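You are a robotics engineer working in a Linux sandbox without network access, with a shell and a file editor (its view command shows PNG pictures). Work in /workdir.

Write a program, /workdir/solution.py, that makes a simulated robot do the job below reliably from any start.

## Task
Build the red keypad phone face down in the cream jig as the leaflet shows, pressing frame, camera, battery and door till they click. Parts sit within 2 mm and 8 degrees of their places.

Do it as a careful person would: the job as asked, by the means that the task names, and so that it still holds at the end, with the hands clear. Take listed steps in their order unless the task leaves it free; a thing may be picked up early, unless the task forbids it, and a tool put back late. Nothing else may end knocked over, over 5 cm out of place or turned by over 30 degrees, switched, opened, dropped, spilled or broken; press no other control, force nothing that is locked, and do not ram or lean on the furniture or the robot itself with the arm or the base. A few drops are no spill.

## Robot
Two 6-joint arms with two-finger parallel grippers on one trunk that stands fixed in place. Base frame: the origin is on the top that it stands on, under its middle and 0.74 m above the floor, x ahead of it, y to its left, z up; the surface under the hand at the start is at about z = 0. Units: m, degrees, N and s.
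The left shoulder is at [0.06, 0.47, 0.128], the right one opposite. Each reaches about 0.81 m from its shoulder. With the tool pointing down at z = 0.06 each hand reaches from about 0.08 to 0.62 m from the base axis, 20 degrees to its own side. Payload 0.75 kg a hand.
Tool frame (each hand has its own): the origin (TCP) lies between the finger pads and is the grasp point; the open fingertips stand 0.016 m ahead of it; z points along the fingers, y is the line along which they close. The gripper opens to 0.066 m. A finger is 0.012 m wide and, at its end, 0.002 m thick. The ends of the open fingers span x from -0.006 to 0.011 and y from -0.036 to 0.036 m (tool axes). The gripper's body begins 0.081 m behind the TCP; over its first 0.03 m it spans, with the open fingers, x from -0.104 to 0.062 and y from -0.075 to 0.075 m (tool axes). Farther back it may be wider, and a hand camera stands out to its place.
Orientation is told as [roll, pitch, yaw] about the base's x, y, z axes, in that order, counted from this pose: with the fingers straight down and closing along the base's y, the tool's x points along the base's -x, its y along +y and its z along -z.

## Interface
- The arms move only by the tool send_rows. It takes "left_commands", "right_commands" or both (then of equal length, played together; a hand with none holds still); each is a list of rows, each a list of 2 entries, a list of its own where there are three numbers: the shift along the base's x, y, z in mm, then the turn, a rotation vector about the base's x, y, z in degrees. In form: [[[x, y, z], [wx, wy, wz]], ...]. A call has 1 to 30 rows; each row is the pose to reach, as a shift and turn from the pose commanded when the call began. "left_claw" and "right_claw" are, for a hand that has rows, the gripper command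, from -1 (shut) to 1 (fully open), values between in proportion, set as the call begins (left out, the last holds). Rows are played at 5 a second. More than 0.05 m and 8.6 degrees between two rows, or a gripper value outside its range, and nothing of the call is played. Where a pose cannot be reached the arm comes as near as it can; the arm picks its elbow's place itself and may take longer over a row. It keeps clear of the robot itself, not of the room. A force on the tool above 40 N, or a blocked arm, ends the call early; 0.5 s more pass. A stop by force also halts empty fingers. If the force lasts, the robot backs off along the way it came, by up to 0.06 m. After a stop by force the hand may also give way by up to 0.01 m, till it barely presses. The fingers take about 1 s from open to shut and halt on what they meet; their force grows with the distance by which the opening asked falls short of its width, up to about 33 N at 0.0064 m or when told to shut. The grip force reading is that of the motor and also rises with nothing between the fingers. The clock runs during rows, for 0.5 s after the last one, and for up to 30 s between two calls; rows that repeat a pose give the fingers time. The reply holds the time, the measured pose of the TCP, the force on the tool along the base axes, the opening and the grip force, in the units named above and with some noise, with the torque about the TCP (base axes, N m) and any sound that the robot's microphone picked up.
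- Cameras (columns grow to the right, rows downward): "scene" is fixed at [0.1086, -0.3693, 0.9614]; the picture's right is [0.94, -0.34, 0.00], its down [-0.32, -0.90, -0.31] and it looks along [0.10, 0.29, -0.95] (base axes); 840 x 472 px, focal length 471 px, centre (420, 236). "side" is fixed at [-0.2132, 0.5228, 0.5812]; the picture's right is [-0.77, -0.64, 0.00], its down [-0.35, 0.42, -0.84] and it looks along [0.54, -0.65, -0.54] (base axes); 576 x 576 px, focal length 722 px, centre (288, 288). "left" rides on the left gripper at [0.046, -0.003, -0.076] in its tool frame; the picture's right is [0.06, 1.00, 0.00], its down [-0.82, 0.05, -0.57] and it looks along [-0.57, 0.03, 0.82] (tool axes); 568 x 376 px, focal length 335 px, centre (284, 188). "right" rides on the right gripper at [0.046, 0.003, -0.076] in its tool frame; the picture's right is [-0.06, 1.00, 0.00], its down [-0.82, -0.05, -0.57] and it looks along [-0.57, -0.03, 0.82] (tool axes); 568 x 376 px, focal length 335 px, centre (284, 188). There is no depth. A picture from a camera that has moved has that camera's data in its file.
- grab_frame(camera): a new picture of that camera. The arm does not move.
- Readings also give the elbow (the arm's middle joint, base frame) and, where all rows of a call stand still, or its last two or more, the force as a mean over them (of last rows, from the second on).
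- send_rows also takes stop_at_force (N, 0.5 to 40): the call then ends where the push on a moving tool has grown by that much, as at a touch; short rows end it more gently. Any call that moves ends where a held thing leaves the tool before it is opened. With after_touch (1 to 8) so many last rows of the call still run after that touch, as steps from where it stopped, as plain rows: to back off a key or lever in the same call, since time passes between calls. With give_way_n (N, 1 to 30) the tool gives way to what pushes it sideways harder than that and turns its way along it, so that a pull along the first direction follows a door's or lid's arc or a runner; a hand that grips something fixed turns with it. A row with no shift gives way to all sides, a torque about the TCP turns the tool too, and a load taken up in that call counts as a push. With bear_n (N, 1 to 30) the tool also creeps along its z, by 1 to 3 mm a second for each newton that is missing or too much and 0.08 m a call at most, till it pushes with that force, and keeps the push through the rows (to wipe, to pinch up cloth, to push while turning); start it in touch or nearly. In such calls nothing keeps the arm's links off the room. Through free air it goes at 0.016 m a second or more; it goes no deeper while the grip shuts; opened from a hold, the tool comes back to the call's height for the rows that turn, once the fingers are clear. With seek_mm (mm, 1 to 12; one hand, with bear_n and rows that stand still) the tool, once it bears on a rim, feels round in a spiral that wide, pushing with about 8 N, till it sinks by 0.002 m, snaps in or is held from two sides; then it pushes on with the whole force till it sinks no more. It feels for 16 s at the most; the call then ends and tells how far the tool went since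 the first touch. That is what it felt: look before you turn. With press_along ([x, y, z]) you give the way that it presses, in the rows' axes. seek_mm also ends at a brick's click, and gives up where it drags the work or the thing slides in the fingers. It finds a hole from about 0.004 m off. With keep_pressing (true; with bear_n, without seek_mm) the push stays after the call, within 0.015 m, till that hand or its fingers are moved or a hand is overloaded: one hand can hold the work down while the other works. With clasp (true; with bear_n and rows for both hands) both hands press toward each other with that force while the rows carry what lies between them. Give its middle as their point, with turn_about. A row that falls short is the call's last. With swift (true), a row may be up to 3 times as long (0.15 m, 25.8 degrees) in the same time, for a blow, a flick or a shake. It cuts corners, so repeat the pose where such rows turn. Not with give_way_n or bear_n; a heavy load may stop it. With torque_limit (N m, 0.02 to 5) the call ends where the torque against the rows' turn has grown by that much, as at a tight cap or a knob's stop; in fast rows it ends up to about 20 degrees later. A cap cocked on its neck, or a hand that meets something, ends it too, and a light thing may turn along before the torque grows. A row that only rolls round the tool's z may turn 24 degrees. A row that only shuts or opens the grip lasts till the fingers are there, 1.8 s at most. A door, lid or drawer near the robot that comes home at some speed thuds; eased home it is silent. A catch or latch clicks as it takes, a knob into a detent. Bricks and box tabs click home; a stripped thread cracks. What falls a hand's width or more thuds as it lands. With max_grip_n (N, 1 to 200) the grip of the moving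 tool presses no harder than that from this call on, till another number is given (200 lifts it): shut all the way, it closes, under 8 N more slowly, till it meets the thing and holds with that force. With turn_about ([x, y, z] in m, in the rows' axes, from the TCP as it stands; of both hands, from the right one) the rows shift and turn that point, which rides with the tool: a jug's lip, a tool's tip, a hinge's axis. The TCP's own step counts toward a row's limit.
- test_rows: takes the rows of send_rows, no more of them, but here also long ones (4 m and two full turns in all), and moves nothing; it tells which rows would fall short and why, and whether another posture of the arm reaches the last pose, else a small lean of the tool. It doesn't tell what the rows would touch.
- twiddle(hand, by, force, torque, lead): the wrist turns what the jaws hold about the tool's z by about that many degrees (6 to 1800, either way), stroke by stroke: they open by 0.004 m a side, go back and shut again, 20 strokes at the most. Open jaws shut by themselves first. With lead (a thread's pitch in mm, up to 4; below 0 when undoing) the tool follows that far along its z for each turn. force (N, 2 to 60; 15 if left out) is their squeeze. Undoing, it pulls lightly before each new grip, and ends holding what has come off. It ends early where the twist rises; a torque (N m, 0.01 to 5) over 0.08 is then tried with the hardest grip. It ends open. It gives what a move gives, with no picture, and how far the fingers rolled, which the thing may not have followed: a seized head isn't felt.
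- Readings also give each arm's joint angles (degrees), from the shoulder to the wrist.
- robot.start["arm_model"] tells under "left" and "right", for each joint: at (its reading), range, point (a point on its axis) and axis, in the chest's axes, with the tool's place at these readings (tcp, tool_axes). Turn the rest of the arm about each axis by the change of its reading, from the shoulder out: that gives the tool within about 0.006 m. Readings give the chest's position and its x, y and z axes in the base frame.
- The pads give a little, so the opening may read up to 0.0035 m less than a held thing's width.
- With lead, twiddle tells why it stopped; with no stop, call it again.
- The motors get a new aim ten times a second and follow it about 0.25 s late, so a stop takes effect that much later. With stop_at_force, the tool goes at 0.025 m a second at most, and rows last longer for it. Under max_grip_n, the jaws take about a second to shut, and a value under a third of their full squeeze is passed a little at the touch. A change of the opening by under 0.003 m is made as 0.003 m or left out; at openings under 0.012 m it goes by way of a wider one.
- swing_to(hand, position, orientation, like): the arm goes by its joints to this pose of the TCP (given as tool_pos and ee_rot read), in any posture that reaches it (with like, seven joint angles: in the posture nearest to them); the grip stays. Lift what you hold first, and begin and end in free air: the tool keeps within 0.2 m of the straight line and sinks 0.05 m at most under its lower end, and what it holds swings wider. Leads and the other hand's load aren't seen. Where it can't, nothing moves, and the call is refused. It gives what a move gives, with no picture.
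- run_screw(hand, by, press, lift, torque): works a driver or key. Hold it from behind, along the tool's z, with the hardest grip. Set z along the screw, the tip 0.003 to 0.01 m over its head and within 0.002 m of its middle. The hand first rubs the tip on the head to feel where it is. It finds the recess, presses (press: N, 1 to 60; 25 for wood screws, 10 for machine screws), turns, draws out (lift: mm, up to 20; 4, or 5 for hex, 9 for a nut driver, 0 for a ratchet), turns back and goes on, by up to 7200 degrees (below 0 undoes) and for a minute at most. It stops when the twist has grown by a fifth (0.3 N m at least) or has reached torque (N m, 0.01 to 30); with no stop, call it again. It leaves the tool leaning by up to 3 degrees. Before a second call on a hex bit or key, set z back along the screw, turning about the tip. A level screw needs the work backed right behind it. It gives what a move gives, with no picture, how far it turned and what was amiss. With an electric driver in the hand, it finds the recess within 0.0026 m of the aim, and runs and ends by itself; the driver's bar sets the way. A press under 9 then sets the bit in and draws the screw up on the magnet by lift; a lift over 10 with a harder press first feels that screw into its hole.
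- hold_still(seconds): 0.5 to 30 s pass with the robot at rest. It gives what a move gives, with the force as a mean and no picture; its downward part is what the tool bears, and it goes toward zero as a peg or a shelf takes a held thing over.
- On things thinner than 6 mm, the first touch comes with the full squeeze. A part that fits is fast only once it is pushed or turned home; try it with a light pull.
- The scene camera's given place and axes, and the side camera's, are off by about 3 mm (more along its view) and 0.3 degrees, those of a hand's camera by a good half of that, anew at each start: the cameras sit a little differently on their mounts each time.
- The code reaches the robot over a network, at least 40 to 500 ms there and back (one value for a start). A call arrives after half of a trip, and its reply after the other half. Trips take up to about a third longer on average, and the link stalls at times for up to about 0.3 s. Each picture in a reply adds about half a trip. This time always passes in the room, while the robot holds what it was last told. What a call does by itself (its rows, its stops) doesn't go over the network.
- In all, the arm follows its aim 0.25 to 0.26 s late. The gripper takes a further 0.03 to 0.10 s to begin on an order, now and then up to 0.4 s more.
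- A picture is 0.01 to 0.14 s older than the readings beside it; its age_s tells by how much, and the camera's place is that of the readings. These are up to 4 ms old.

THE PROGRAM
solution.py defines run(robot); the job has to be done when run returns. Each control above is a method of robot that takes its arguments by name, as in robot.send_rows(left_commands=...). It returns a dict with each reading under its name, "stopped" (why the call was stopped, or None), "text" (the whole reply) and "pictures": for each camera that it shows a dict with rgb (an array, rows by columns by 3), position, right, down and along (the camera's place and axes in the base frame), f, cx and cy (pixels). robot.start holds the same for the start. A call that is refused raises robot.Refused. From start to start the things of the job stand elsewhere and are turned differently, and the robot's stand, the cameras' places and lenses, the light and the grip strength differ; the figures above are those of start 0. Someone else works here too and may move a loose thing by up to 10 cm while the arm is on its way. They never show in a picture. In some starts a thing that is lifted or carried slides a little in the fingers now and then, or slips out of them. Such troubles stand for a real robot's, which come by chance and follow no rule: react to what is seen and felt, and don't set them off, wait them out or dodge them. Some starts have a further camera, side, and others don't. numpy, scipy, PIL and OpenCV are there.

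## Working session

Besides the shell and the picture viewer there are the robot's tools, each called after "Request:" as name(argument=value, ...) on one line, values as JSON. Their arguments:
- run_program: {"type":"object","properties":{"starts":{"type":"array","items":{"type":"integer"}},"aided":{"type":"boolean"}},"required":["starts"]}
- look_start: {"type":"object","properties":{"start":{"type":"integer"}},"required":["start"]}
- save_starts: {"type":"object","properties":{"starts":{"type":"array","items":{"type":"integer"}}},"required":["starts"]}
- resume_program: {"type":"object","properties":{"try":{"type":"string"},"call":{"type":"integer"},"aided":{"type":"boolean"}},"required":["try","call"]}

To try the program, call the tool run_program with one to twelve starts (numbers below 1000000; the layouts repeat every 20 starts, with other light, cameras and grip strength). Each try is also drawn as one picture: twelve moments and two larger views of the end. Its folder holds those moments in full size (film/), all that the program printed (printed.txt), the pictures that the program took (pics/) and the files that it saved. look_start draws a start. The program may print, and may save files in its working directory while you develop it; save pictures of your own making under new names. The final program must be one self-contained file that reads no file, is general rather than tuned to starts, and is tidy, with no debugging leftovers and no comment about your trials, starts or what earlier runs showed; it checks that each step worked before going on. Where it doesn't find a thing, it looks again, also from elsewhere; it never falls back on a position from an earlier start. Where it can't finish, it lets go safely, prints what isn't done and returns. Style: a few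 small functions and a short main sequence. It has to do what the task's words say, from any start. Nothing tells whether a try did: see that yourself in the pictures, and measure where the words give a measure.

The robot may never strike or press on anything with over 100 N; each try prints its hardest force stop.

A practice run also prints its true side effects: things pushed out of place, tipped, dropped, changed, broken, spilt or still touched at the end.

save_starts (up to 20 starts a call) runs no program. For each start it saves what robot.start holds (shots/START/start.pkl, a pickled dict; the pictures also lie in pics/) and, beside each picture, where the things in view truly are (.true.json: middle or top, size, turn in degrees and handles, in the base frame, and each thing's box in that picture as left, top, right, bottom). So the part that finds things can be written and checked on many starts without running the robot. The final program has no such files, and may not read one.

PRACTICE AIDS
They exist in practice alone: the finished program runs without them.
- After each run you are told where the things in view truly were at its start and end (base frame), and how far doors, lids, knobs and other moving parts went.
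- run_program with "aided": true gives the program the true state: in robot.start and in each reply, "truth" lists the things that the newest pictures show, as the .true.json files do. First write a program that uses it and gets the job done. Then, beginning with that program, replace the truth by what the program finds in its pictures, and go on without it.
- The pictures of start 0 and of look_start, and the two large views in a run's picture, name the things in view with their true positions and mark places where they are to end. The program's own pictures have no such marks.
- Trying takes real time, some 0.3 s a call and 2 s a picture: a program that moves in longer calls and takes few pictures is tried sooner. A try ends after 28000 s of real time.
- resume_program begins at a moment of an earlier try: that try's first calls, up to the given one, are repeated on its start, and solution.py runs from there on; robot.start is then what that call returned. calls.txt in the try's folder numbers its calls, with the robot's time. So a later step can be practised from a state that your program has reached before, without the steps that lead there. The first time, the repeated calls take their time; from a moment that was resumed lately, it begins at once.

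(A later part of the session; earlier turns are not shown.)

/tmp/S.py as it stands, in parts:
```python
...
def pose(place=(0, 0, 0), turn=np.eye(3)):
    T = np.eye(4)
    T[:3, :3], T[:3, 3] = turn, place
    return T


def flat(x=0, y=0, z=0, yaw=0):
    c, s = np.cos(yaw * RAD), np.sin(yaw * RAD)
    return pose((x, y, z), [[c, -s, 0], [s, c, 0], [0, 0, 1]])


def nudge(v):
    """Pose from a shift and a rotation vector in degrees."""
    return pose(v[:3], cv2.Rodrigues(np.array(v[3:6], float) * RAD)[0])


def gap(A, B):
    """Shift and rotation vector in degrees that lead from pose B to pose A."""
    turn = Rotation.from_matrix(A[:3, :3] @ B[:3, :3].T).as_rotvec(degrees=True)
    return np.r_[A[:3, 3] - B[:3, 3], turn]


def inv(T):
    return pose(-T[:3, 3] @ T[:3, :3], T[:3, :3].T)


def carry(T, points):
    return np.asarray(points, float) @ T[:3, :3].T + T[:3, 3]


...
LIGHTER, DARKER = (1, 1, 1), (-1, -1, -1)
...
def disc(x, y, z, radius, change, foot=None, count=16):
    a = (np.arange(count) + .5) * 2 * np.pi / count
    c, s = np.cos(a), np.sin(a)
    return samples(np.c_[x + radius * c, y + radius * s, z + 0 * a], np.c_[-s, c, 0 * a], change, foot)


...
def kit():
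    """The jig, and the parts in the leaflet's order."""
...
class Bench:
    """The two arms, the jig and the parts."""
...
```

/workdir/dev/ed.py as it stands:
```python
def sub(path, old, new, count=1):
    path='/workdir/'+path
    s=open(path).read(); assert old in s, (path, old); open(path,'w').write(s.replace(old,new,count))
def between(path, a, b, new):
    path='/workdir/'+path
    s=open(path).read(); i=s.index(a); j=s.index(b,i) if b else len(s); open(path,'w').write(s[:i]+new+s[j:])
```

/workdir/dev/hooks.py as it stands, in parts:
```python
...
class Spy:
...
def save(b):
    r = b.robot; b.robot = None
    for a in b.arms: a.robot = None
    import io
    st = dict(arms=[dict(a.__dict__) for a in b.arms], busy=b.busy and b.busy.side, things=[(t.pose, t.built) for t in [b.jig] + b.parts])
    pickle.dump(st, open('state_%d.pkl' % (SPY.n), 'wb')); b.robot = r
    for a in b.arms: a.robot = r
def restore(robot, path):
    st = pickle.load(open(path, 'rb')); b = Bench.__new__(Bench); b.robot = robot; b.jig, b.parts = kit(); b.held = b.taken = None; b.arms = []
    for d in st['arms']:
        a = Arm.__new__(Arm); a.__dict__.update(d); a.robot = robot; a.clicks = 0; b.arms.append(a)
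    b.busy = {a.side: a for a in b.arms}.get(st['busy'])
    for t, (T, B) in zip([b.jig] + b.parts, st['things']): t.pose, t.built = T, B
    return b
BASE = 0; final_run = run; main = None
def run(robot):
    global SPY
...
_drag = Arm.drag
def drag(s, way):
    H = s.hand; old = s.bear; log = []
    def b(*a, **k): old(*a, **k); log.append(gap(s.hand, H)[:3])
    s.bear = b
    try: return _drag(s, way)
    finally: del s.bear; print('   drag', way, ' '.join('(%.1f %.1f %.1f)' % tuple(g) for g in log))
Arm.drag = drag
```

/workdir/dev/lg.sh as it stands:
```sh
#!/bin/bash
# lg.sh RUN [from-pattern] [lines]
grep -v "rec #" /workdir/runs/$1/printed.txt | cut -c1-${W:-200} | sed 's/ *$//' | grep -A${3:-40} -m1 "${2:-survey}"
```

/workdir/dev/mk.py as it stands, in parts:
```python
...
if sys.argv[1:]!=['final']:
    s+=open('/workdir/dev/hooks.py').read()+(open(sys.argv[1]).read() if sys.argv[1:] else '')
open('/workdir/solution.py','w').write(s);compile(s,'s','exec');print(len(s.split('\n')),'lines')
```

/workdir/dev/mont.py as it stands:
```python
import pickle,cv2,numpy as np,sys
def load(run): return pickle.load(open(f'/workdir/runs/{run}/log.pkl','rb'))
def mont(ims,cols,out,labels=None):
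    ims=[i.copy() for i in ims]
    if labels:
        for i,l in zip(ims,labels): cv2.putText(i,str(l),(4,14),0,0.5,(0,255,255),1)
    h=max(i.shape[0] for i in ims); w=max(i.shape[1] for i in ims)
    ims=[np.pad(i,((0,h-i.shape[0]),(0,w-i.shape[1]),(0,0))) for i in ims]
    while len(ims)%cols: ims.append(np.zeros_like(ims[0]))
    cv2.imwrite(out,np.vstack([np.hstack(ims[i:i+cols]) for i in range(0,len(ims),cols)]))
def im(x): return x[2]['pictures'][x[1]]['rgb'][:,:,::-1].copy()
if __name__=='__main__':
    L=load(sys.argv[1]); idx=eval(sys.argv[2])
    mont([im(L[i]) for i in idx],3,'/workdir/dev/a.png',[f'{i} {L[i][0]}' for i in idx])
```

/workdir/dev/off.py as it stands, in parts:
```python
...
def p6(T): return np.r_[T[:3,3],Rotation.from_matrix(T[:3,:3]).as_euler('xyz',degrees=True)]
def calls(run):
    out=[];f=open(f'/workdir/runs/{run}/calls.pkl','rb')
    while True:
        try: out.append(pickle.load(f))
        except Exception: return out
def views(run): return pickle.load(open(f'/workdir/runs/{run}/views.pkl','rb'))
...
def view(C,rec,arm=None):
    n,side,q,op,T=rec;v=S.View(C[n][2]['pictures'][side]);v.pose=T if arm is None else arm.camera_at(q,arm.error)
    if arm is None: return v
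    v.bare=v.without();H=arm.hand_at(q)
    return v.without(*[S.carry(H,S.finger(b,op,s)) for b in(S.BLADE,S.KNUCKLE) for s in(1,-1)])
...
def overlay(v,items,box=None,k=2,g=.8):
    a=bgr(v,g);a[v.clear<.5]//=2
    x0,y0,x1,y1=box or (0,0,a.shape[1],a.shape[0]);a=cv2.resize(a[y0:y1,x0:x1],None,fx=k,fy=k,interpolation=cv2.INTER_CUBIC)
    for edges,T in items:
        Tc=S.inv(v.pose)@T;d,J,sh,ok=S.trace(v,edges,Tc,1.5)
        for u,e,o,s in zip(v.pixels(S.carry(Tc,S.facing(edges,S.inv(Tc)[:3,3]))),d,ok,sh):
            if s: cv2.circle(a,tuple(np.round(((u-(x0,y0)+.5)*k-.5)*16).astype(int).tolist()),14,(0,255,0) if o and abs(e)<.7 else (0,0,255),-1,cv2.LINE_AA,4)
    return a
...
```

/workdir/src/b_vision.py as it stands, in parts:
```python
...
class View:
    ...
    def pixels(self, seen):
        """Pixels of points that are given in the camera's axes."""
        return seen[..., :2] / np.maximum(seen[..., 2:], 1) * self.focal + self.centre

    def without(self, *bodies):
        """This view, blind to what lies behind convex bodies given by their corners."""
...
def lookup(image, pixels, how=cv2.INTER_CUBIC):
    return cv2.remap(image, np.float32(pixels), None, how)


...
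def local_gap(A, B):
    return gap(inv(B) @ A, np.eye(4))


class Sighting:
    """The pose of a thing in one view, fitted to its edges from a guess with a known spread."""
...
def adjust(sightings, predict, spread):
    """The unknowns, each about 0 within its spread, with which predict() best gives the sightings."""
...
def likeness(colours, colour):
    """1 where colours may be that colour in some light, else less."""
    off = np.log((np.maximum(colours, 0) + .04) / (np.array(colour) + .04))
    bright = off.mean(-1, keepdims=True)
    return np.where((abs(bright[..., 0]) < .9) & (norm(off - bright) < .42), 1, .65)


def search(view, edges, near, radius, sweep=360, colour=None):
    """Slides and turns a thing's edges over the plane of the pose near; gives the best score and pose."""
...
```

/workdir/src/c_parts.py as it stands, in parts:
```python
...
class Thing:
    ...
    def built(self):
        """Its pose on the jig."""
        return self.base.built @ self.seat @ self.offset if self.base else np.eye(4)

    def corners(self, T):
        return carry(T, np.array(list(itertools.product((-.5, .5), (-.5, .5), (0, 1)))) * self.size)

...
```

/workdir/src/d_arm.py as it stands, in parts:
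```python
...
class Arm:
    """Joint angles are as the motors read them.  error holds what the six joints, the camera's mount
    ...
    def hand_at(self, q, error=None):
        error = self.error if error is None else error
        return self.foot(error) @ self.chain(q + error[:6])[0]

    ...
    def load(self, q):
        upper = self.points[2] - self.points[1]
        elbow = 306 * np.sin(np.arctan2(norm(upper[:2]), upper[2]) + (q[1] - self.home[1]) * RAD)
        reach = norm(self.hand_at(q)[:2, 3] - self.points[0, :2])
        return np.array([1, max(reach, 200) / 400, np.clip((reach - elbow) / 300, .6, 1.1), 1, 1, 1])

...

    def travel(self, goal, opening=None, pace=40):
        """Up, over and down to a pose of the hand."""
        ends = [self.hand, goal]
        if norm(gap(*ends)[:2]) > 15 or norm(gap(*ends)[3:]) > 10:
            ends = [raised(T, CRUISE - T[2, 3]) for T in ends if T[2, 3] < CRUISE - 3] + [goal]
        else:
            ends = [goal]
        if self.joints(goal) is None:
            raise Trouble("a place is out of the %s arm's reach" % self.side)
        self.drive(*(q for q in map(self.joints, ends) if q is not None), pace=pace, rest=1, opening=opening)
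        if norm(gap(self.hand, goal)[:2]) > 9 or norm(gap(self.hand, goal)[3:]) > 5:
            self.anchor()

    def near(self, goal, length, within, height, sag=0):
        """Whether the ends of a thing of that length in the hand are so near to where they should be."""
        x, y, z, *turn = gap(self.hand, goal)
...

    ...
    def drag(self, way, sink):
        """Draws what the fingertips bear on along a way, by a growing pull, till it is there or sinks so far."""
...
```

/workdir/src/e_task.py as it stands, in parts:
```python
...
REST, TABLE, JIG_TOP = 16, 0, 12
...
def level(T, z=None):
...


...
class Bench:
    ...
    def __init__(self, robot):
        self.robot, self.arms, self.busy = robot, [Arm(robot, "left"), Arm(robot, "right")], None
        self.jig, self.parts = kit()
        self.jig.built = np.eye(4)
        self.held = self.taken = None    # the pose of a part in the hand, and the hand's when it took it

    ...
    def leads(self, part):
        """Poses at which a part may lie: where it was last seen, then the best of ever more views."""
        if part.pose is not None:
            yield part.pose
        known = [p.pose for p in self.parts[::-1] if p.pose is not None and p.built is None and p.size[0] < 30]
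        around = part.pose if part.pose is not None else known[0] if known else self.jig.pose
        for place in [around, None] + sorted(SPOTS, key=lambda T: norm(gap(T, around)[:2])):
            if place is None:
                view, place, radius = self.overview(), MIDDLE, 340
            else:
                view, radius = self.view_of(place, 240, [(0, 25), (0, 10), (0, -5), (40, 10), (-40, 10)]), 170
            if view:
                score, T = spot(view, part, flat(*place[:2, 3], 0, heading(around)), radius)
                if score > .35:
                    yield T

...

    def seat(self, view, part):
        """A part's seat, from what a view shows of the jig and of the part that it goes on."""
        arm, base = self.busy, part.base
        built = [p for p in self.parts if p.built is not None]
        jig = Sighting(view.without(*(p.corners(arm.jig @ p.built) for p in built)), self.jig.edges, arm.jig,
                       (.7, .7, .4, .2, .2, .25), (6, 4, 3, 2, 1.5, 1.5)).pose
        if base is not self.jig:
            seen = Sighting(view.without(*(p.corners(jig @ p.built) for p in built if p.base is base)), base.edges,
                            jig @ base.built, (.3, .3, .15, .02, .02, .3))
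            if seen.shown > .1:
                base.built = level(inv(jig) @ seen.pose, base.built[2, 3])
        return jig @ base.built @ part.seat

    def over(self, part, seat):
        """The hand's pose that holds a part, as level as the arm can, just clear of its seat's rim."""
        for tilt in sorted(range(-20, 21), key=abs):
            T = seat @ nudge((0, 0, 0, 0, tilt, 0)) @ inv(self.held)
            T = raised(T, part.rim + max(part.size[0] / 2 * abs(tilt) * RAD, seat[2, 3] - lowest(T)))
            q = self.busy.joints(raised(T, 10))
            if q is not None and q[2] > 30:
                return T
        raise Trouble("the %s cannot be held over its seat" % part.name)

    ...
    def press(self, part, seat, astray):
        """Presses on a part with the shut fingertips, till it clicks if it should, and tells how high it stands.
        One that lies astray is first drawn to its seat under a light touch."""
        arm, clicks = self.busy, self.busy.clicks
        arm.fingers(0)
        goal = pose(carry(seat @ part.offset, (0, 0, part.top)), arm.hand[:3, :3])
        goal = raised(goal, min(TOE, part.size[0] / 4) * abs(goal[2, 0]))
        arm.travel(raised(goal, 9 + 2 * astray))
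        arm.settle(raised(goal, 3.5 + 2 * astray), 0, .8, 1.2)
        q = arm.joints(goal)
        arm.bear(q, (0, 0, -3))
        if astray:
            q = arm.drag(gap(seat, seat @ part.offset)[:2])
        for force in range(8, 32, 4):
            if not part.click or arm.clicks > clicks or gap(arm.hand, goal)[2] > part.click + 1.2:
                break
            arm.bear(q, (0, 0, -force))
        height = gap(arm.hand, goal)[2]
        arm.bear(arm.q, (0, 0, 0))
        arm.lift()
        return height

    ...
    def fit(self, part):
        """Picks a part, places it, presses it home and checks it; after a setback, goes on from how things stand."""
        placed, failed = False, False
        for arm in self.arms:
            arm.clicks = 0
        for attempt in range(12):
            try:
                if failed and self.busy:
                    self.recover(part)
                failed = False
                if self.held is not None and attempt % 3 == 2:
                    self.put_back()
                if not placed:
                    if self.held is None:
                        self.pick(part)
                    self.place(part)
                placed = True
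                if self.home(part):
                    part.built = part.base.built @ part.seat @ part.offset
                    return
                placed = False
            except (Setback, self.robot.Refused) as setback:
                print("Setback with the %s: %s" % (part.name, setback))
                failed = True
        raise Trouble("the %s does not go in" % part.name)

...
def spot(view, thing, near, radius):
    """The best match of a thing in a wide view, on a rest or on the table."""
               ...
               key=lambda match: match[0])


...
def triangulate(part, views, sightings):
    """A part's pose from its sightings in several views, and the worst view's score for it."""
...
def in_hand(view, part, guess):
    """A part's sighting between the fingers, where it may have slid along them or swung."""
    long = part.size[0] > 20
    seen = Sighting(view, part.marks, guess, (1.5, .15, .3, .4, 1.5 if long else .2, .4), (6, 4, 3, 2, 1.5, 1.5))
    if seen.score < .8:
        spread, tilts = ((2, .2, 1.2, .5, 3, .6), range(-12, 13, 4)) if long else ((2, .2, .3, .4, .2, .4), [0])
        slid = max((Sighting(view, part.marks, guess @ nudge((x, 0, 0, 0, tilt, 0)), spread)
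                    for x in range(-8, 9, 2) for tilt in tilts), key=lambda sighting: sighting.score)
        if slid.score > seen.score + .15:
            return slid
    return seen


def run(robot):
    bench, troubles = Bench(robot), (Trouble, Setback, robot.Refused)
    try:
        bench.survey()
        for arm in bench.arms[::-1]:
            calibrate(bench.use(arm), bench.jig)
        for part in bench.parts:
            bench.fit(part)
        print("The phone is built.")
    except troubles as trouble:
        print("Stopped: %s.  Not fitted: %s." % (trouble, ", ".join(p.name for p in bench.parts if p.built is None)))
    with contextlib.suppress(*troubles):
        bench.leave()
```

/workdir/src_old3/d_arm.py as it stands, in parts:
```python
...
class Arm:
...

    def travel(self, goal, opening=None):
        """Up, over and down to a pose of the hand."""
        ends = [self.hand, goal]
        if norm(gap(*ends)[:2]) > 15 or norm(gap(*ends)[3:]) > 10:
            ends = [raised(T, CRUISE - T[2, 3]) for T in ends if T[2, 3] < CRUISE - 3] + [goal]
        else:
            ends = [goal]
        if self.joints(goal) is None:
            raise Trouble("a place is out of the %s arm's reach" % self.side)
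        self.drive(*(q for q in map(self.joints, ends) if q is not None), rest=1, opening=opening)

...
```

```bash
cd /workdir/dev; cat > /tmp/e1.py <<'EOF'
from ed import *
F='src/e_task.py'
sub(F,"        self.jig.built = np.eye(4)\n","")
sub(F,"p.pose is not None and p.built is None and p.size[0] < 30","p.pose is not None and not p.fitted and p.size[0] < 30")
between(F,"    def seat(self, view, part):","    def over(self, part, seat):",'''    def seat(self, view, part):
        """A part's seat, from what a view shows of the jig and of the large parts that are in it."""
        arm, fitted = self.busy, [p for p in self.parts if p.fitted]
        jig, spread, seen = arm.jig, (.7, .7, .4, .2, .2, .25), {}
        for rank, thing in enumerate([self.jig] + fitted):
            if thing.long:
                free = view.without(*(p.corners(jig @ p.built) for p in fitted[rank:]))
                sighting = Sighting(free, thing.edges, jig @ thing.built, spread, (6, 4, 3, 2, 1.5, 1.5)[2 * bool(rank):])
                if not rank or sighting.shown > .1 and sighting.score > .6:
                    seen[thing], jig = sighting, jig if rank else sighting.pose
        offsets = {thing: thing.offset for thing in seen if thing.base}

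        def predict(x):
            for (thing, offset), (dx, dy, yaw) in zip(offsets.items(), x[6:].reshape(-1, 3)):
                thing.offset = offset @ flat(dx, dy, 0, yaw)
            return [inv(view.pose) @ arm.jig @ nudge(x) @ thing.built for thing in seen]

        slack = np.repeat([.25 if thing.base is self.jig else .15 for thing in offsets], 3)
        x = adjust(seen.values(), predict, np.r_[spread, slack])
        return view.pose @ predict(x)[0] @ part.base.built @ part.seat

''')
sub(F,"""            q = arm.drag(gap(seat, seat @ part.offset)[:2])
""","""            arm.drag(gap(seat, seat @ part.offset)[:2], 1.2)
            q = arm.q
""")
sub(F,"part.built = part.base.built @ part.seat @ part.offset","part.fitted = True")
sub(F,"p.name for p in bench.parts if p.built is None","p.name for p in bench.parts if not p.fitted")
sub(F,"""    long = part.size[0] > 20
    seen = Sighting(view, part.marks, guess, (1.5, .15, .3, .4, 1.5 if long else .2, .4), (6, 4, 3, 2, 1.5, 1.5))
    if seen.score < .8:
        spread, tilts = ((2, .2, 1.2, .5, 3, .6), range(-12, 13, 4)) if long else ((2, .2, .3, .4, .2, .4), [0])
""","""    seen = Sighting(view, part.marks, guess, (1.5, .15, .3, .4, 1.5 if part.long else .2, .4), (6, 4, 3, 2, 1.5, 1.5))
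    if seen.score < .8:
        spread, tilts = ((2, .2, 1.2, .5, 3, .6), range(-12, 13, 4)) if part.long else ((2, .2, .3, .4, .2, .4), [0])
""")
D='src/d_arm.py'
sub(D,"def travel(self, goal, opening=None, pace=40):","def travel(self, goal, opening=None):")
sub(D,"if q is not None), pace=pace, rest=1, opening=opening)","if q is not None), rest=1, opening=opening)")
H='dev/hooks.py'
sub(H,"things=[(t.pose, t.built) for t in [b.jig] + b.parts])","things=[(t.pose, t.built if t.fitted or not t.base else None) for t in [b.jig] + b.parts])")
sub(H,"    for t, (T, B) in zip([b.jig] + b.parts, st['things']): t.pose, t.built = T, B\n","""    for t, (T, B) in zip([b.jig] + b.parts, st['things']):
        t.pose = T
        if t.base and B is not None: t.fitted, t.offset = True, level(inv(t.base.built @ t.seat) @ B, 0)
""")
sub(H,"def drag(s, way):","def drag(s, way, sink):")
sub(H,"_drag(s, way)","_drag(s, way, sink)")
sub(H,"""' '.join('(%.1f %.1f %.1f)' % tuple(g) for g in log))""","""len(log), log[-1])""")
sub('dev/x9.py',"if p.built is None","if not p.fitted")
EOF
PYTHONPATH=. python /tmp/e1.py; cat r2.py; ./lg.sh 039_start9 "located.*microphone" 14; ./lg.sh 039_start12 "located.*battery" 40
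```

```text
import re,glob,sys,collections,numpy as np
np.set_printoptions(precision=2,suppress=True,linewidth=200)
D=collections.defaultdict(list)
for f in sorted(sum((glob.glob(f'/workdir/runs/{p}*/printed.txt') for p in sys.argv[1:]),[])):
    part=aim=None
    for l in open(f):
        v=[np.array(x.split(),float) for x in re.findall(r'\[([-\d. e+]+)\]',l)]
        if l.startswith(' located'): part=re.match(r' located #\d+ (.*?) (left|right)',l).group(1); loc=v; aim=None
        if l.startswith('   aim'): aim=v
        if l.startswith(' inspect') and aim is not None:
            D[part].append((f.split('/')[3],aim[0][[0,2,4]],aim[1][:3],v[0],v[1][-1] if len(v)>1 else 0,loc[0][2]-loc[1][2] if len(loc)>1 else np.nan)); aim=None
for p,R in D.items():
    a=np.array([r[2] for r in R]);o=np.array([r[3] for r in R])
    print('%-16s n%d'%(p,len(R)),'x',' '.join('%5.2f'%x for x in o[:,0]),'| y',' '.join('%5.2f'%x for x in o[:,1]))
for r in D['microphone']: print(r[0],'hold',r[1],'aim',r[2],'insp',r[3],'tilt',r[4],'dz %.2f'%r[5])
 located #156 microphone right [ 138.19 -232.27   16.76  -56.01] true [ 132. -231.   16.   19.  -57.    0.]
   settle True 3 calls [ 0.49 -0.31  0.34  0.04 -0.05  0.29]
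 picked #161 width 7.0 force 22.9 hold [ -0.46   0.    -0.48   0.    -6.11 180.  ]
   aim #163 0.94 hold [ -0.7   -0.02  -0.44  -0.01  -6.1  180.  ] on seat [ 1.35 -0.39 11.09 -0.08 -0.29  0.26] base [-0.49 -0.39 -0.03] true [259.  59.  24.  27. -90.   1.]
   settle True 1 calls [ 0.36 -0.63  0.45 -0.03  0.03 -0.03]
   settle True 3 calls [-0.3   0.09 -0.19 -0.01  0.16 -0.06]
   aim #168 0.88 hold [ -0.74  -0.04  -0.43  -0.01  -6.1  180.  ] on seat [ 0.48 -0.15  3.03  0.01 -0.19 -0.01] base [-0.5  -0.4  -0.04] true [259.  59.  16.  19. -90.   0.]
   settle True 3 calls [ 0.3  -0.1   0.29 -0.1  -0.01 -0.01]
   aim #172 0.94 hold [ -0.73  -0.03  -0.42  -0.    -6.09 180.  ] on seat [-0.39  0.14  3.39  0.1   0.05 -0.05] base [-0.5  -0.39 -0.01] true [260.  60.  16.  19. -90.   0.]
 inspect #177 miss 1.38 0.68 0.71 [-1.38  0.17  0.85] true [260.  60.  13.  19. -90.  16.]
   settle True 2 calls [-0.08 -0.64 -0.84 -0.02  0.11 -0.13]
   drag [-0.17 -1.38] (-0.0 -0.2 0.0) (0.1 -1.0 0.5) (0.1 -0.9 0.5) (0.1 -1.0 0.5) (0.1 -1.0 0.5) (0.1 -1.0 0.5) (0.1 -1.0 0.5) (0.1 -3.3 -1.5)
 press #192 height -0.06 F 3
 inspect #194 miss 0.57 0.61 0.71 [ 0.57  0.04 -7.24] true [260.  58.  13.  16. -90.   0.]
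   settle True 3 calls [-0.14 -0.28 -0.44 -0.06  0.16  0.14]
 located #447 battery right [ 323.61 -311.43   16.61 -112.42] true [ 323. -310.   16.   21. -113.    0.]
   settle True 6 calls [-0.17 -0.2  -0.    0.14  0.04 -0.05]
 picked #455 width 33.3 force 11.9 hold [  0.53  -0.     0.51   0.     0.11 180.  ]
   ! #456 send_rows stopped in row 10 (right hand): the held thing left the tool; the commanded pose is now the measured one ['stopped in row 10 (right hand): the held thing left the tool; the command
Setback with the battery: stopped in row 10 (right hand): the held thing left the tool; the commanded pose is now the measured one
   tri 0.44 [204.98 -83.71  16.98  -1.9   -0.57  90.39]
   tri 0.35 [ 206.63  -87.4    24.69 -117.13  -11.81  -96.03]
   tri 0.66 [216.49 -78.77   2.9    4.07   1.1   89.91]
 located #471 battery right [216.49 -78.77   2.9   89.91] true [ 261. -124.    0.   19.  -80.   19.]
Setback with the battery: the arm does not follow
   tri 0.49 [214.79 -83.48  10.73   1.23   1.96  89.24]
   tri 0.45 [216.14 -80.35   3.84   5.31  -0.11  90.32]
   tri 0.34 [ 209.26  -90.61   21.87 -124.73  -15.16  -97.39]
   tri 0.00 [216.64 -80.58   5.48   5.39   0.24  90.07]
   tri 0.34 [ 209.14  -86.4    19.95 -124.56   -8.19  -99.25]
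   tri 0.40 [209.12 -85.67   8.4    4.34   3.92  90.84]
   tri 0.37 [ 263.92 -125.49    3.17  -16.63    2.68  -80.65]
   tri 0.28 [212.63 -91.02   6.95 101.34 -41.64 -41.22]
   tri 0.59 [218.07 -80.06  13.69  -0.83   0.48  90.22]
 located #517 battery right [218.07 -80.06  13.69  90.22] true [ 261. -124.    0.   19.  -80.   19.]
   settle False 8 calls [ 0.27 -3.06  5.   -0.35 -0.09 -0.3 ]
   ! #527 send_rows stopped in row 5 (right hand): the held thing left the tool; the commanded pose is now the measured one ['stopped in row 5 (right hand): the held thing left the tool; the commanded
Setback with the battery: stopped in row 5 (right hand): the held thing left the tool; the commanded pose is now the measured one
   tri 0.47 [209.42 -82.9   23.07  -4.48  -1.58  91.  ]
   tri 0.53 [217.7  -86.07  14.6    1.88  -2.03 -90.49]
 located #538 battery right [217.7  -86.07  14.6  -90.49] true [ 261. -124.    0.   19.  -80.   19.]
   settle False 8 calls [ 0.44 -2.13  4.21 -0.17 -0.26  0.03]
   ! #548 send_rows stopped in row 5 (right hand): the held thing left the tool; the commanded pose is now the measured one ['stopped in row 5 (right hand): the held thing left the tool; the commanded
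Setback with the battery: stopped in row 5 (right hand): the held thing left the tool; the commanded pose is now the measured one
   tri 0.54 [215.31 -78.5    3.5    4.57  -0.7   91.07]
 located #555 battery right [215.31 -78.5    3.5   91.07] true [ 261. -124.    0.   19.  -80.   19.]
Setback with the battery: the arm does not follow
   tri 0.25 [209.93 -93.93  21.75  23.61  10.57 -42.86]
   tri 0.00 [215.8  -76.87   9.48  -1.74  -4.3   90.12]
   tri 0.00 [216.05 -80.07   4.62   5.77  -0.12  90.1 ]
   tri 0.28 [181.01  94.17   6.39   6.36   0.36  88.  ]
   tri 0.34 [181.16  95.6    7.85  -1.59   0.52  87.97]
   tri 0.66 [ 260.89 -125.34    6.31  -12.16    3.6   -81.16]
 located #593 battery right [ 260.89 -125.34    6.31  -81.16] true [ 261. -124.    0.   19.  -80.   19.]
   settle False 24 calls [-2.25  3.33  8.02  0.35  0.16  0.26]
Setback with the battery: the fingers missed it
```

```bash
cd /workdir/dev; cat lib.py | head -30; cat > u1.py <<'EOF'
from off import *
import sys,re,time
def bench(run,n):
    st=pickle.load(open(f'/workdir/runs/{run}/state_{n}.pkl','rb'));b=S.Bench.__new__(S.Bench);b.jig,b.parts=S.kit();b.arms=[]
    for d in st['arms']:
        a=S.Arm.__new__(S.Arm);a.__dict__.update(d);b.arms.append(a)
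    for t,(T,B) in zip([b.jig]+b.parts,st['things']):
        t.pose=T
        if t.base and B is not None: t.fitted,t.offset=True,S.level(S.inv(t.base.built@t.seat)@B,0)
    return b
if __name__=='__main__':
  for run in sys.argv[1:]:
    C=calls(run);V={r[0]:r for r in views(run)};last=None;b=None
    for l in open(f'/workdir/runs/{run}/printed.txt'):
        v=[np.array(x.split(),float) for x in re.findall(r'\[([-\d. e+]+)\]',l)]
        if l.startswith('FIT'): b=bench(run,int(re.search(r'#(\d+)',l).group(1)));out=''
        if b is None: continue
        if l.startswith('   aim'):
            n=int(re.search(r'#(\d+)',l).group(1));p=next(p for p in b.parts if not p.fitted);rec=V[n];arm=b.busy=[a for a in b.arms if a.side==rec[1]][0]
            vw=view(C,rec,arm);H=arm.hand_at(rec[2]);held=S.pose(v[0][:3],Rotation.from_euler('xyz',v[0][3:],degrees=True).as_matrix())
            t0=time.time();seat=b.seat(vw.without(p.corners(H@held)),p);t1=time.time()-t0
            last='%-16s old %s new %s housing %s %.1fs'%(p.name,v[1][[0,1,5]],S.local_gap(H@held,seat)[[0,1,5]],p6(b.parts[0].offset)[[0,1,5]],t1)
        if l.startswith(' inspect') and last: print(run,last,'landed',v[0]);last=None
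EOF
python u1.py 039_start9 039_start16 039_start18
```

```text
import glob,sys,types
def build(pattern='[a-z]_*.py'):
    return ''.join(open(f).read() for f in sorted(glob.glob('/workdir/src/'+pattern)))
def module():
    m=types.ModuleType('S');sys.modules['S']=m;open('/tmp/S.py','w').write(build());exec(compile(build(),'/tmp/S.py','exec'),m.__dict__);return m
039_start9 display          old [ 0.36  0.11 -0.32] new [ 0.27  0.07 -0.3 ] housing [-0.28 -0.25 -0.06] 0.0s landed [ 0.38  0.15 -0.35]
039_start9 keymat           old [-0.2  -0.31 -0.02] new [-0.18 -0.3  -0.03] housing [-0.69 -0.34  0.03] 0.0s landed [-0.05 -0.3  -0.29]
039_start9 microphone       old [-0.39  0.14 -0.05] new [-0.73  0.13 -0.06] housing [-0.25 -0.38  0.01] 0.0s landed [-1.38  0.17  0.85]
039_start9 earpiece         old [-0.02 -0.39 -0.06] new [-0.26 -0.36 -0.03] housing [ 0.7  -0.36  0.02] 0.0s landed [-0.02 -0.12 -0.59]
039_start9 circuit board    old [-0.15  0.04 -0.12] new [-0.14  0.04 -0.13] housing [ 0.28 -0.35 -0.06] 0.0s landed [-0.57 -0.06 -0.18]
039_start9 middle frame     old [0.09 0.06 0.02] new [0.09 0.07 0.02] housing [ 0.28 -0.34  0.05] 0.0s landed [ 0.01 -0.05  0.1 ]
039_start9 camera           old [-0.06  0.36  0.2 ] new [-0.02  0.36  0.19] housing [ 0.28 -0.34  0.05] 0.0s landed [-0.02  0.18  0.  ]
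039_start9 vibration motor  old [0.1  0.1  0.08] new [0.05 0.09 0.09] housing [ 0.28 -0.34  0.05] 0.0s landed [-0.34  0.31  0.  ]
039_start9 loudspeaker      old [-0.04 -0.22 -0.04] new [-0.03 -0.23 -0.02] housing [ 0.28 -0.34  0.05] 0.0s landed [-0.09 -0.28 -0.  ]
039_start9 SIM card         old [-0.22  0.06 -0.26] new [-0.25  0.05 -0.22] housing [ 0.28 -0.34  0.05] 0.0s landed [-0.39  0.05 -0.18]
039_start9 battery          old [-0.02 -0.07 -0.18] new [ 0.05  0.01 -0.17] housing [ 0.28 -0.34  0.05] 0.0s landed [-0.31 -0.13 -0.17]
039_start9 battery door     old [-0.25 -0.26  0.08] new [-0.25 -0.26  0.08] housing [ 0.28 -0.34  0.05] 0.0s landed [0.42 0.3  0.17]
039_start16 display          old [0.04 0.06 0.03] new [-0.04  0.06  0.06] housing [-0.37 -0.28 -0.16] 0.0s landed [ 0.62  0.02 -0.85]
039_start16 keymat           old [-0.29  0.17 -0.05] new [-0.27  0.18 -0.07] housing [-0.62 -0.1  -0.08] 0.0s landed [ 0.24  0.25 -0.22]
039_start16 microphone       old [ 0.26 -0.09  0.32] new [ 0.16 -0.06  0.28] housing [-0.5  -0.07 -0.05] 0.0s landed [ 0.08  0.38 -0.48]
039_start16 earpiece         old [-0.35  0.31 -0.21] new [-0.53  0.36 -0.26] housing [ 0.5  -0.54  0.08] 0.0s landed [ 0.4   0.32 -0.13]
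039_start16 circuit board    old [ 0.05  0.16 -0.12] new [ 0.07  0.16 -0.13] housing [ 0.14 -0.36 -0.06] 0.0s landed [-0.43 -0.01 -0.05]
039_start16 middle frame     old [0.04 0.11 0.06] new [0.04 0.11 0.06] housing [ 0.14 -0.32 -0.  ] 0.0s landed [-0.38  0.   -0.02]
039_start16 camera           old [-0.11  0.19  0.11] new [-0.14  0.08 -0.03] housing [ 0.14 -0.32 -0.  ] 0.0s landed [-0.12  0.13  0.  ]
039_start16 vibration motor  old [-0.15 -0.18  0.04] new [-0.19 -0.19  0.02] housing [ 0.14 -0.32 -0.  ] 0.0s landed [ 0.19 -0.23  0.  ]
039_start16 loudspeaker      old [ 0.12 -0.17  0.2 ] new [ 0.09 -0.19  0.25] housing [ 0.14 -0.32 -0.  ] 0.0s landed [-0.21 -0.25  0.  ]
039_start16 SIM card         old [-0.19  0.2  -0.09] new [-0.21  0.13 -0.03] housing [ 0.14 -0.32 -0.  ] 0.0s landed [-0.43  0.17 -0.  ]
039_start16 battery          old [-0.14  0.12  0.19] new [0.18 0.12 0.21] housing [ 0.14 -0.32 -0.  ] 0.0s landed [-0.28  0.08  0.31]
039_start16 battery door     old [ 0.16  0.03 -0.02] new [ 0.16  0.03 -0.02] housing [ 0.14 -0.32 -0.  ] 0.0s landed [-2.75 -0.14 -0.  ]
039_start18 display          old [ 0.11 -0.07  0.01] new [ 0.23 -0.07  0.02] housing [ 0.04  0.27 -0.01] 0.0s landed [-0.21 -0.05 -0.12]
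039_start18 keymat           old [-0.05  0.01 -0.16] new [-0.27 -0.   -0.17] housing [-0.52 -0.32  0.01] 0.0s landed [-0.11 -0.03 -0.15]
039_start18 microphone       old [ 0.27 -0.18  0.16] new [ 0.28 -0.17  0.13] housing [-0.54 -0.37  0.02] 0.0s landed [-0.1  -0.03 -1.07]
039_start18 earpiece         old [ 0.19 -0.15 -0.01] new [ 0.05 -0.14  0.04] housing [ 0.6  -0.23  0.03] 0.0s landed [ 0.23 -0.16  0.22]
039_start18 circuit board    old [-0.37 -0.28 -0.05] new [-0.34 -0.29 -0.05] housing [ 0.33 -0.2  -0.02] 0.0s landed [-0.74 -0.17 -0.02]
039_start18 middle frame     old [-0.15  0.06 -0.01] new [-0.15  0.07 -0.01] housing [ 0.28 -0.22  0.02] 0.0s landed [-0.26  0.03 -0.02]
039_start18 camera           old [ 0.16 -0.11 -0.06] new [ 0.03 -0.1  -0.07] housing [ 0.28 -0.22  0.02] 0.0s landed [ 0.4  -0.18 -0.  ]
039_start18 vibration motor  old [ 0.06 -0.31  0.11] new [ 0.04 -0.31  0.11] housing [ 0.28 -0.22  0.02] 0.0s landed [-0.08 -0.39 -0.  ]
039_start18 loudspeaker      old [-0.24  0.02  0.02] new [-0.3   0.01  0.03] housing [ 0.28 -0.22  0.02] 0.0s landed [-0.19 -0.32  0.  ]
039_start18 SIM card         old [ 0.06  0.14 -0.06] new [0.06 0.13 0.02] housing [ 0.28 -0.22  0.02] 0.0s landed [-0.28  0.33  0.31]
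039_start18 battery          old [ 0.03 -0.03  0.53] new [-0.24  0.04  0.44] housing [ 0.28 -0.22  0.02] 0.0s landed [-0.24 -0.02  0.61]
039_start18 battery door     old [-0.2  -0.31  0.09] new [-0.21 -0.31  0.09] housing [ 0.28 -0.22  0.02] 0.0s landed [-2.11  0.12  0.09]
```

```bash
cd /workdir/dev; cat > /tmp/e2.py <<'EOF'
from ed import *
F='src/e_task.py'
between(F,"def spot(view, thing, near, radius):","def triangulate(",'''def spot(view, thing, near, radius):
    """The best match of a thing in a wide view, on a rest or on the table."""
    return max((search(view, thing.edges, level(near, z), radius, thing.period, thing.colour) for z in (REST, TABLE)),
               key=lambda match: match[0])


def merit(view, part, seen):
    """How well a sighting bears out a part's edges and its colour."""
    ring = disc(0, 0, part.top, min(2.5, .12 * part.size[1]), LIGHTER, count=8)[:, :3]
    colours = lookup(view.image, view.pixels(carry(seen.seen, ring))[None])[0]
    return seen.score * (seen.shown > .3) * likeness(np.median(colours, 0), part.colour)


def recognise(view, part, near):
    """The best sighting of a part close to a pose, level or leaning, or None."""
    def attempt(T, reach, turn, tilt, doubt):
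        guess = search(view, part.edges, T, reach, min(turn, part.period), part.colour)[1]
        seen = Sighting(view, part.edges, guess, (3, 3, 2 + tilt / 2, tilt, tilt, 4), (6, 4, 3, 2, 1.5, 1.5))
        return max(best, (merit(view, part, seen) - doubt, seen), key=lambda pair: pair[0])

    best = -1, None
    best = attempt(near, 15, 30, 1, 0)
    for z in (near[2, 3], REST, TABLE, 8, 24):
        if best[0] < .85:
            best = attempt(level(near, z), 45, 360, 1, .05)
    for step in (24, 12):
        around = best[1].pose
        for tilt in itertools.product((-step, 0, step), repeat=2):
            if best[0] < .8:
                best = attempt(around @ nudge((0, 0, 0, *tilt, 0)), 10, 24, 6, .05)
    return best[1] if best[0] >= .5 else None


''')
EOF
PYTHONPATH=. python /tmp/e2.py; cat > u2.py <<'EOF'
from u1 import *
run,name,lo,hi=sys.argv[1],sys.argv[2],int(sys.argv[3]),int(sys.argv[4]);near=S.flat(*map(float,sys.argv[5:9]))
C=calls(run);fs=sorted(int(f.split('_')[-1][:-4]) for f in glob.glob(f'/workdir/runs/{run}/state_*.pkl'));b=bench(run,max(f for f in fs if f<lo))
p=[p for p in b.parts if p.name==name][0];ims=[];labs=[]
for rec in views(run):
    if lo<=rec[0]<=hi:
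        arm=[a for a in b.arms if a.side==rec[1]][0];v=view(C,rec,arm);t0=time.time()
        s=S.recognise(v,p,near);t1=time.time()-t0;sp=S.spot(v,p,near,170)
        print(rec[0],'%.1fs'%t1,s and ('%.2f %.2f'%(s.score,S.merit(v,p,s)),p6(s.pose)),'spot %.2f'%sp[0],p6(sp[1])[[0,1,2,5]])
        ims.append(overlay(v,[(p.edges,s.pose)] if s else [],k=1));labs.append(str(rec[0]))
mont(ims[:9],3,'a.png',labs[:9])
EOF
python u2.py 039_start12 battery 457 502 240 -110 16 -95
```

```text
461 1.1s ('0.72 0.72', array([223.71, -78.7 ,   6.88,  -0.78,   0.28,  89.89])) spot 0.39 [218.58 -79.95   0.   -89.29]
463 1.1s ('0.71 0.71', array([205.98, -77.05,   7.11,   1.87,  -0.32,  90.16])) spot 0.44 [169.7   60.39   0.   177.38]
465 1.1s ('0.72 0.72', array([218.59, -80.14,  10.92, -23.32,  -0.43,  90.49])) spot 0.40 [219.7  -82.8    0.   -91.19]
467 1.1s ('0.57 0.57', array([ 253.62, -121.64,   10.06,   17.86,  -18.4 ,  -92.13])) spot 0.35 [ 207.91 -186.22   16.    -22.62]
469 1.1s ('0.69 0.69', array([219.45, -80.4 ,  -1.58,  -1.82,   0.98, -89.22])) spot 0.38 [218.52 -80.63   0.   -91.19]
471 1.1s ('0.72 0.72', array([214.86, -73.86,  -0.32,  -0.77,  -2.77,  90.05])) spot 0.37 [215.02 -73.46   0.    89.76]
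478 1.1s ('0.62 0.62', array([216.04, -77.53,  22.95,  -1.99,  -0.01,  90.09])) spot 0.34 [218.25 -91.6    0.   -89.29]
480 1.1s ('0.67 0.67', array([ 258.6 , -122.46,   13.37,   21.58,   -4.06,   99.91])) spot 0.34 [200.5   59.07   0.   177.38]
482 1.1s ('0.75 0.75', array([219.38, -83.6 ,  -1.33,  -1.91,   1.44, -89.04])) spot 0.41 [218.96 -83.42   0.   -89.29]
484 1.1s ('0.72 0.72', array([215.85, -76.  ,  -1.05,   0.04,  -0.89,  89.92])) spot 0.36 [197.78  59.3    0.    -1.67]
486 1.1s ('0.76 0.76', array([219.33, -83.07,  -1.41,  -1.8 ,   1.38, -89.21])) spot 0.42 [218.34 -82.68   0.   -91.19]
488 1.1s ('0.67 0.67', array([ 215.26, -129.  ,   26.22,   -7.99,   -2.27,  177.63])) spot 0.36 [213.89 -86.41  16.    91.67]
490 1.1s ('0.79 0.79', array([207.42, -75.94,  -2.28,   4.88,   0.25,  90.07])) spot 0.42 [207.58 -76.9    0.    90.  ]
492 1.1s ('0.76 0.76', array([220.77, -83.59,  -1.16,  -2.25,   1.44, -88.97])) spot 0.39 [220.33 -83.54   0.   -89.29]
494 1.1s ('0.59 0.59', array([252.89, -96.05,  16.21,   0.06,   0.02, -89.75])) spot 0.36 [195.42 -85.48   0.   179.29]
496 1.1s ('0.72 0.72', array([219.53, -78.67,  -0.64,   2.08,  -1.2 ,  90.75])) spot 0.40 [219.44 -77.97   0.    89.76]
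498 1.1s ('0.71 0.71', array([ 251.61, -123.5 ,   14.68,  -27.  ,   27.14,  -85.86])) spot 0.39 [ 216.17 -138.84   16.   -176.9 ]
500 1.1s ('0.76 0.76', array([219.13, -76.48,  -1.  ,   2.18,  -1.56,  90.96])) spot 0.37 [218.88 -76.54   0.    89.76]
502 1.2s ('0.62 0.62', array([252.15, -95.29,  14.73,  -5.49, -20.81, -93.3 ])) spot 0.39 [195.42 -85.48   0.   179.29]
```

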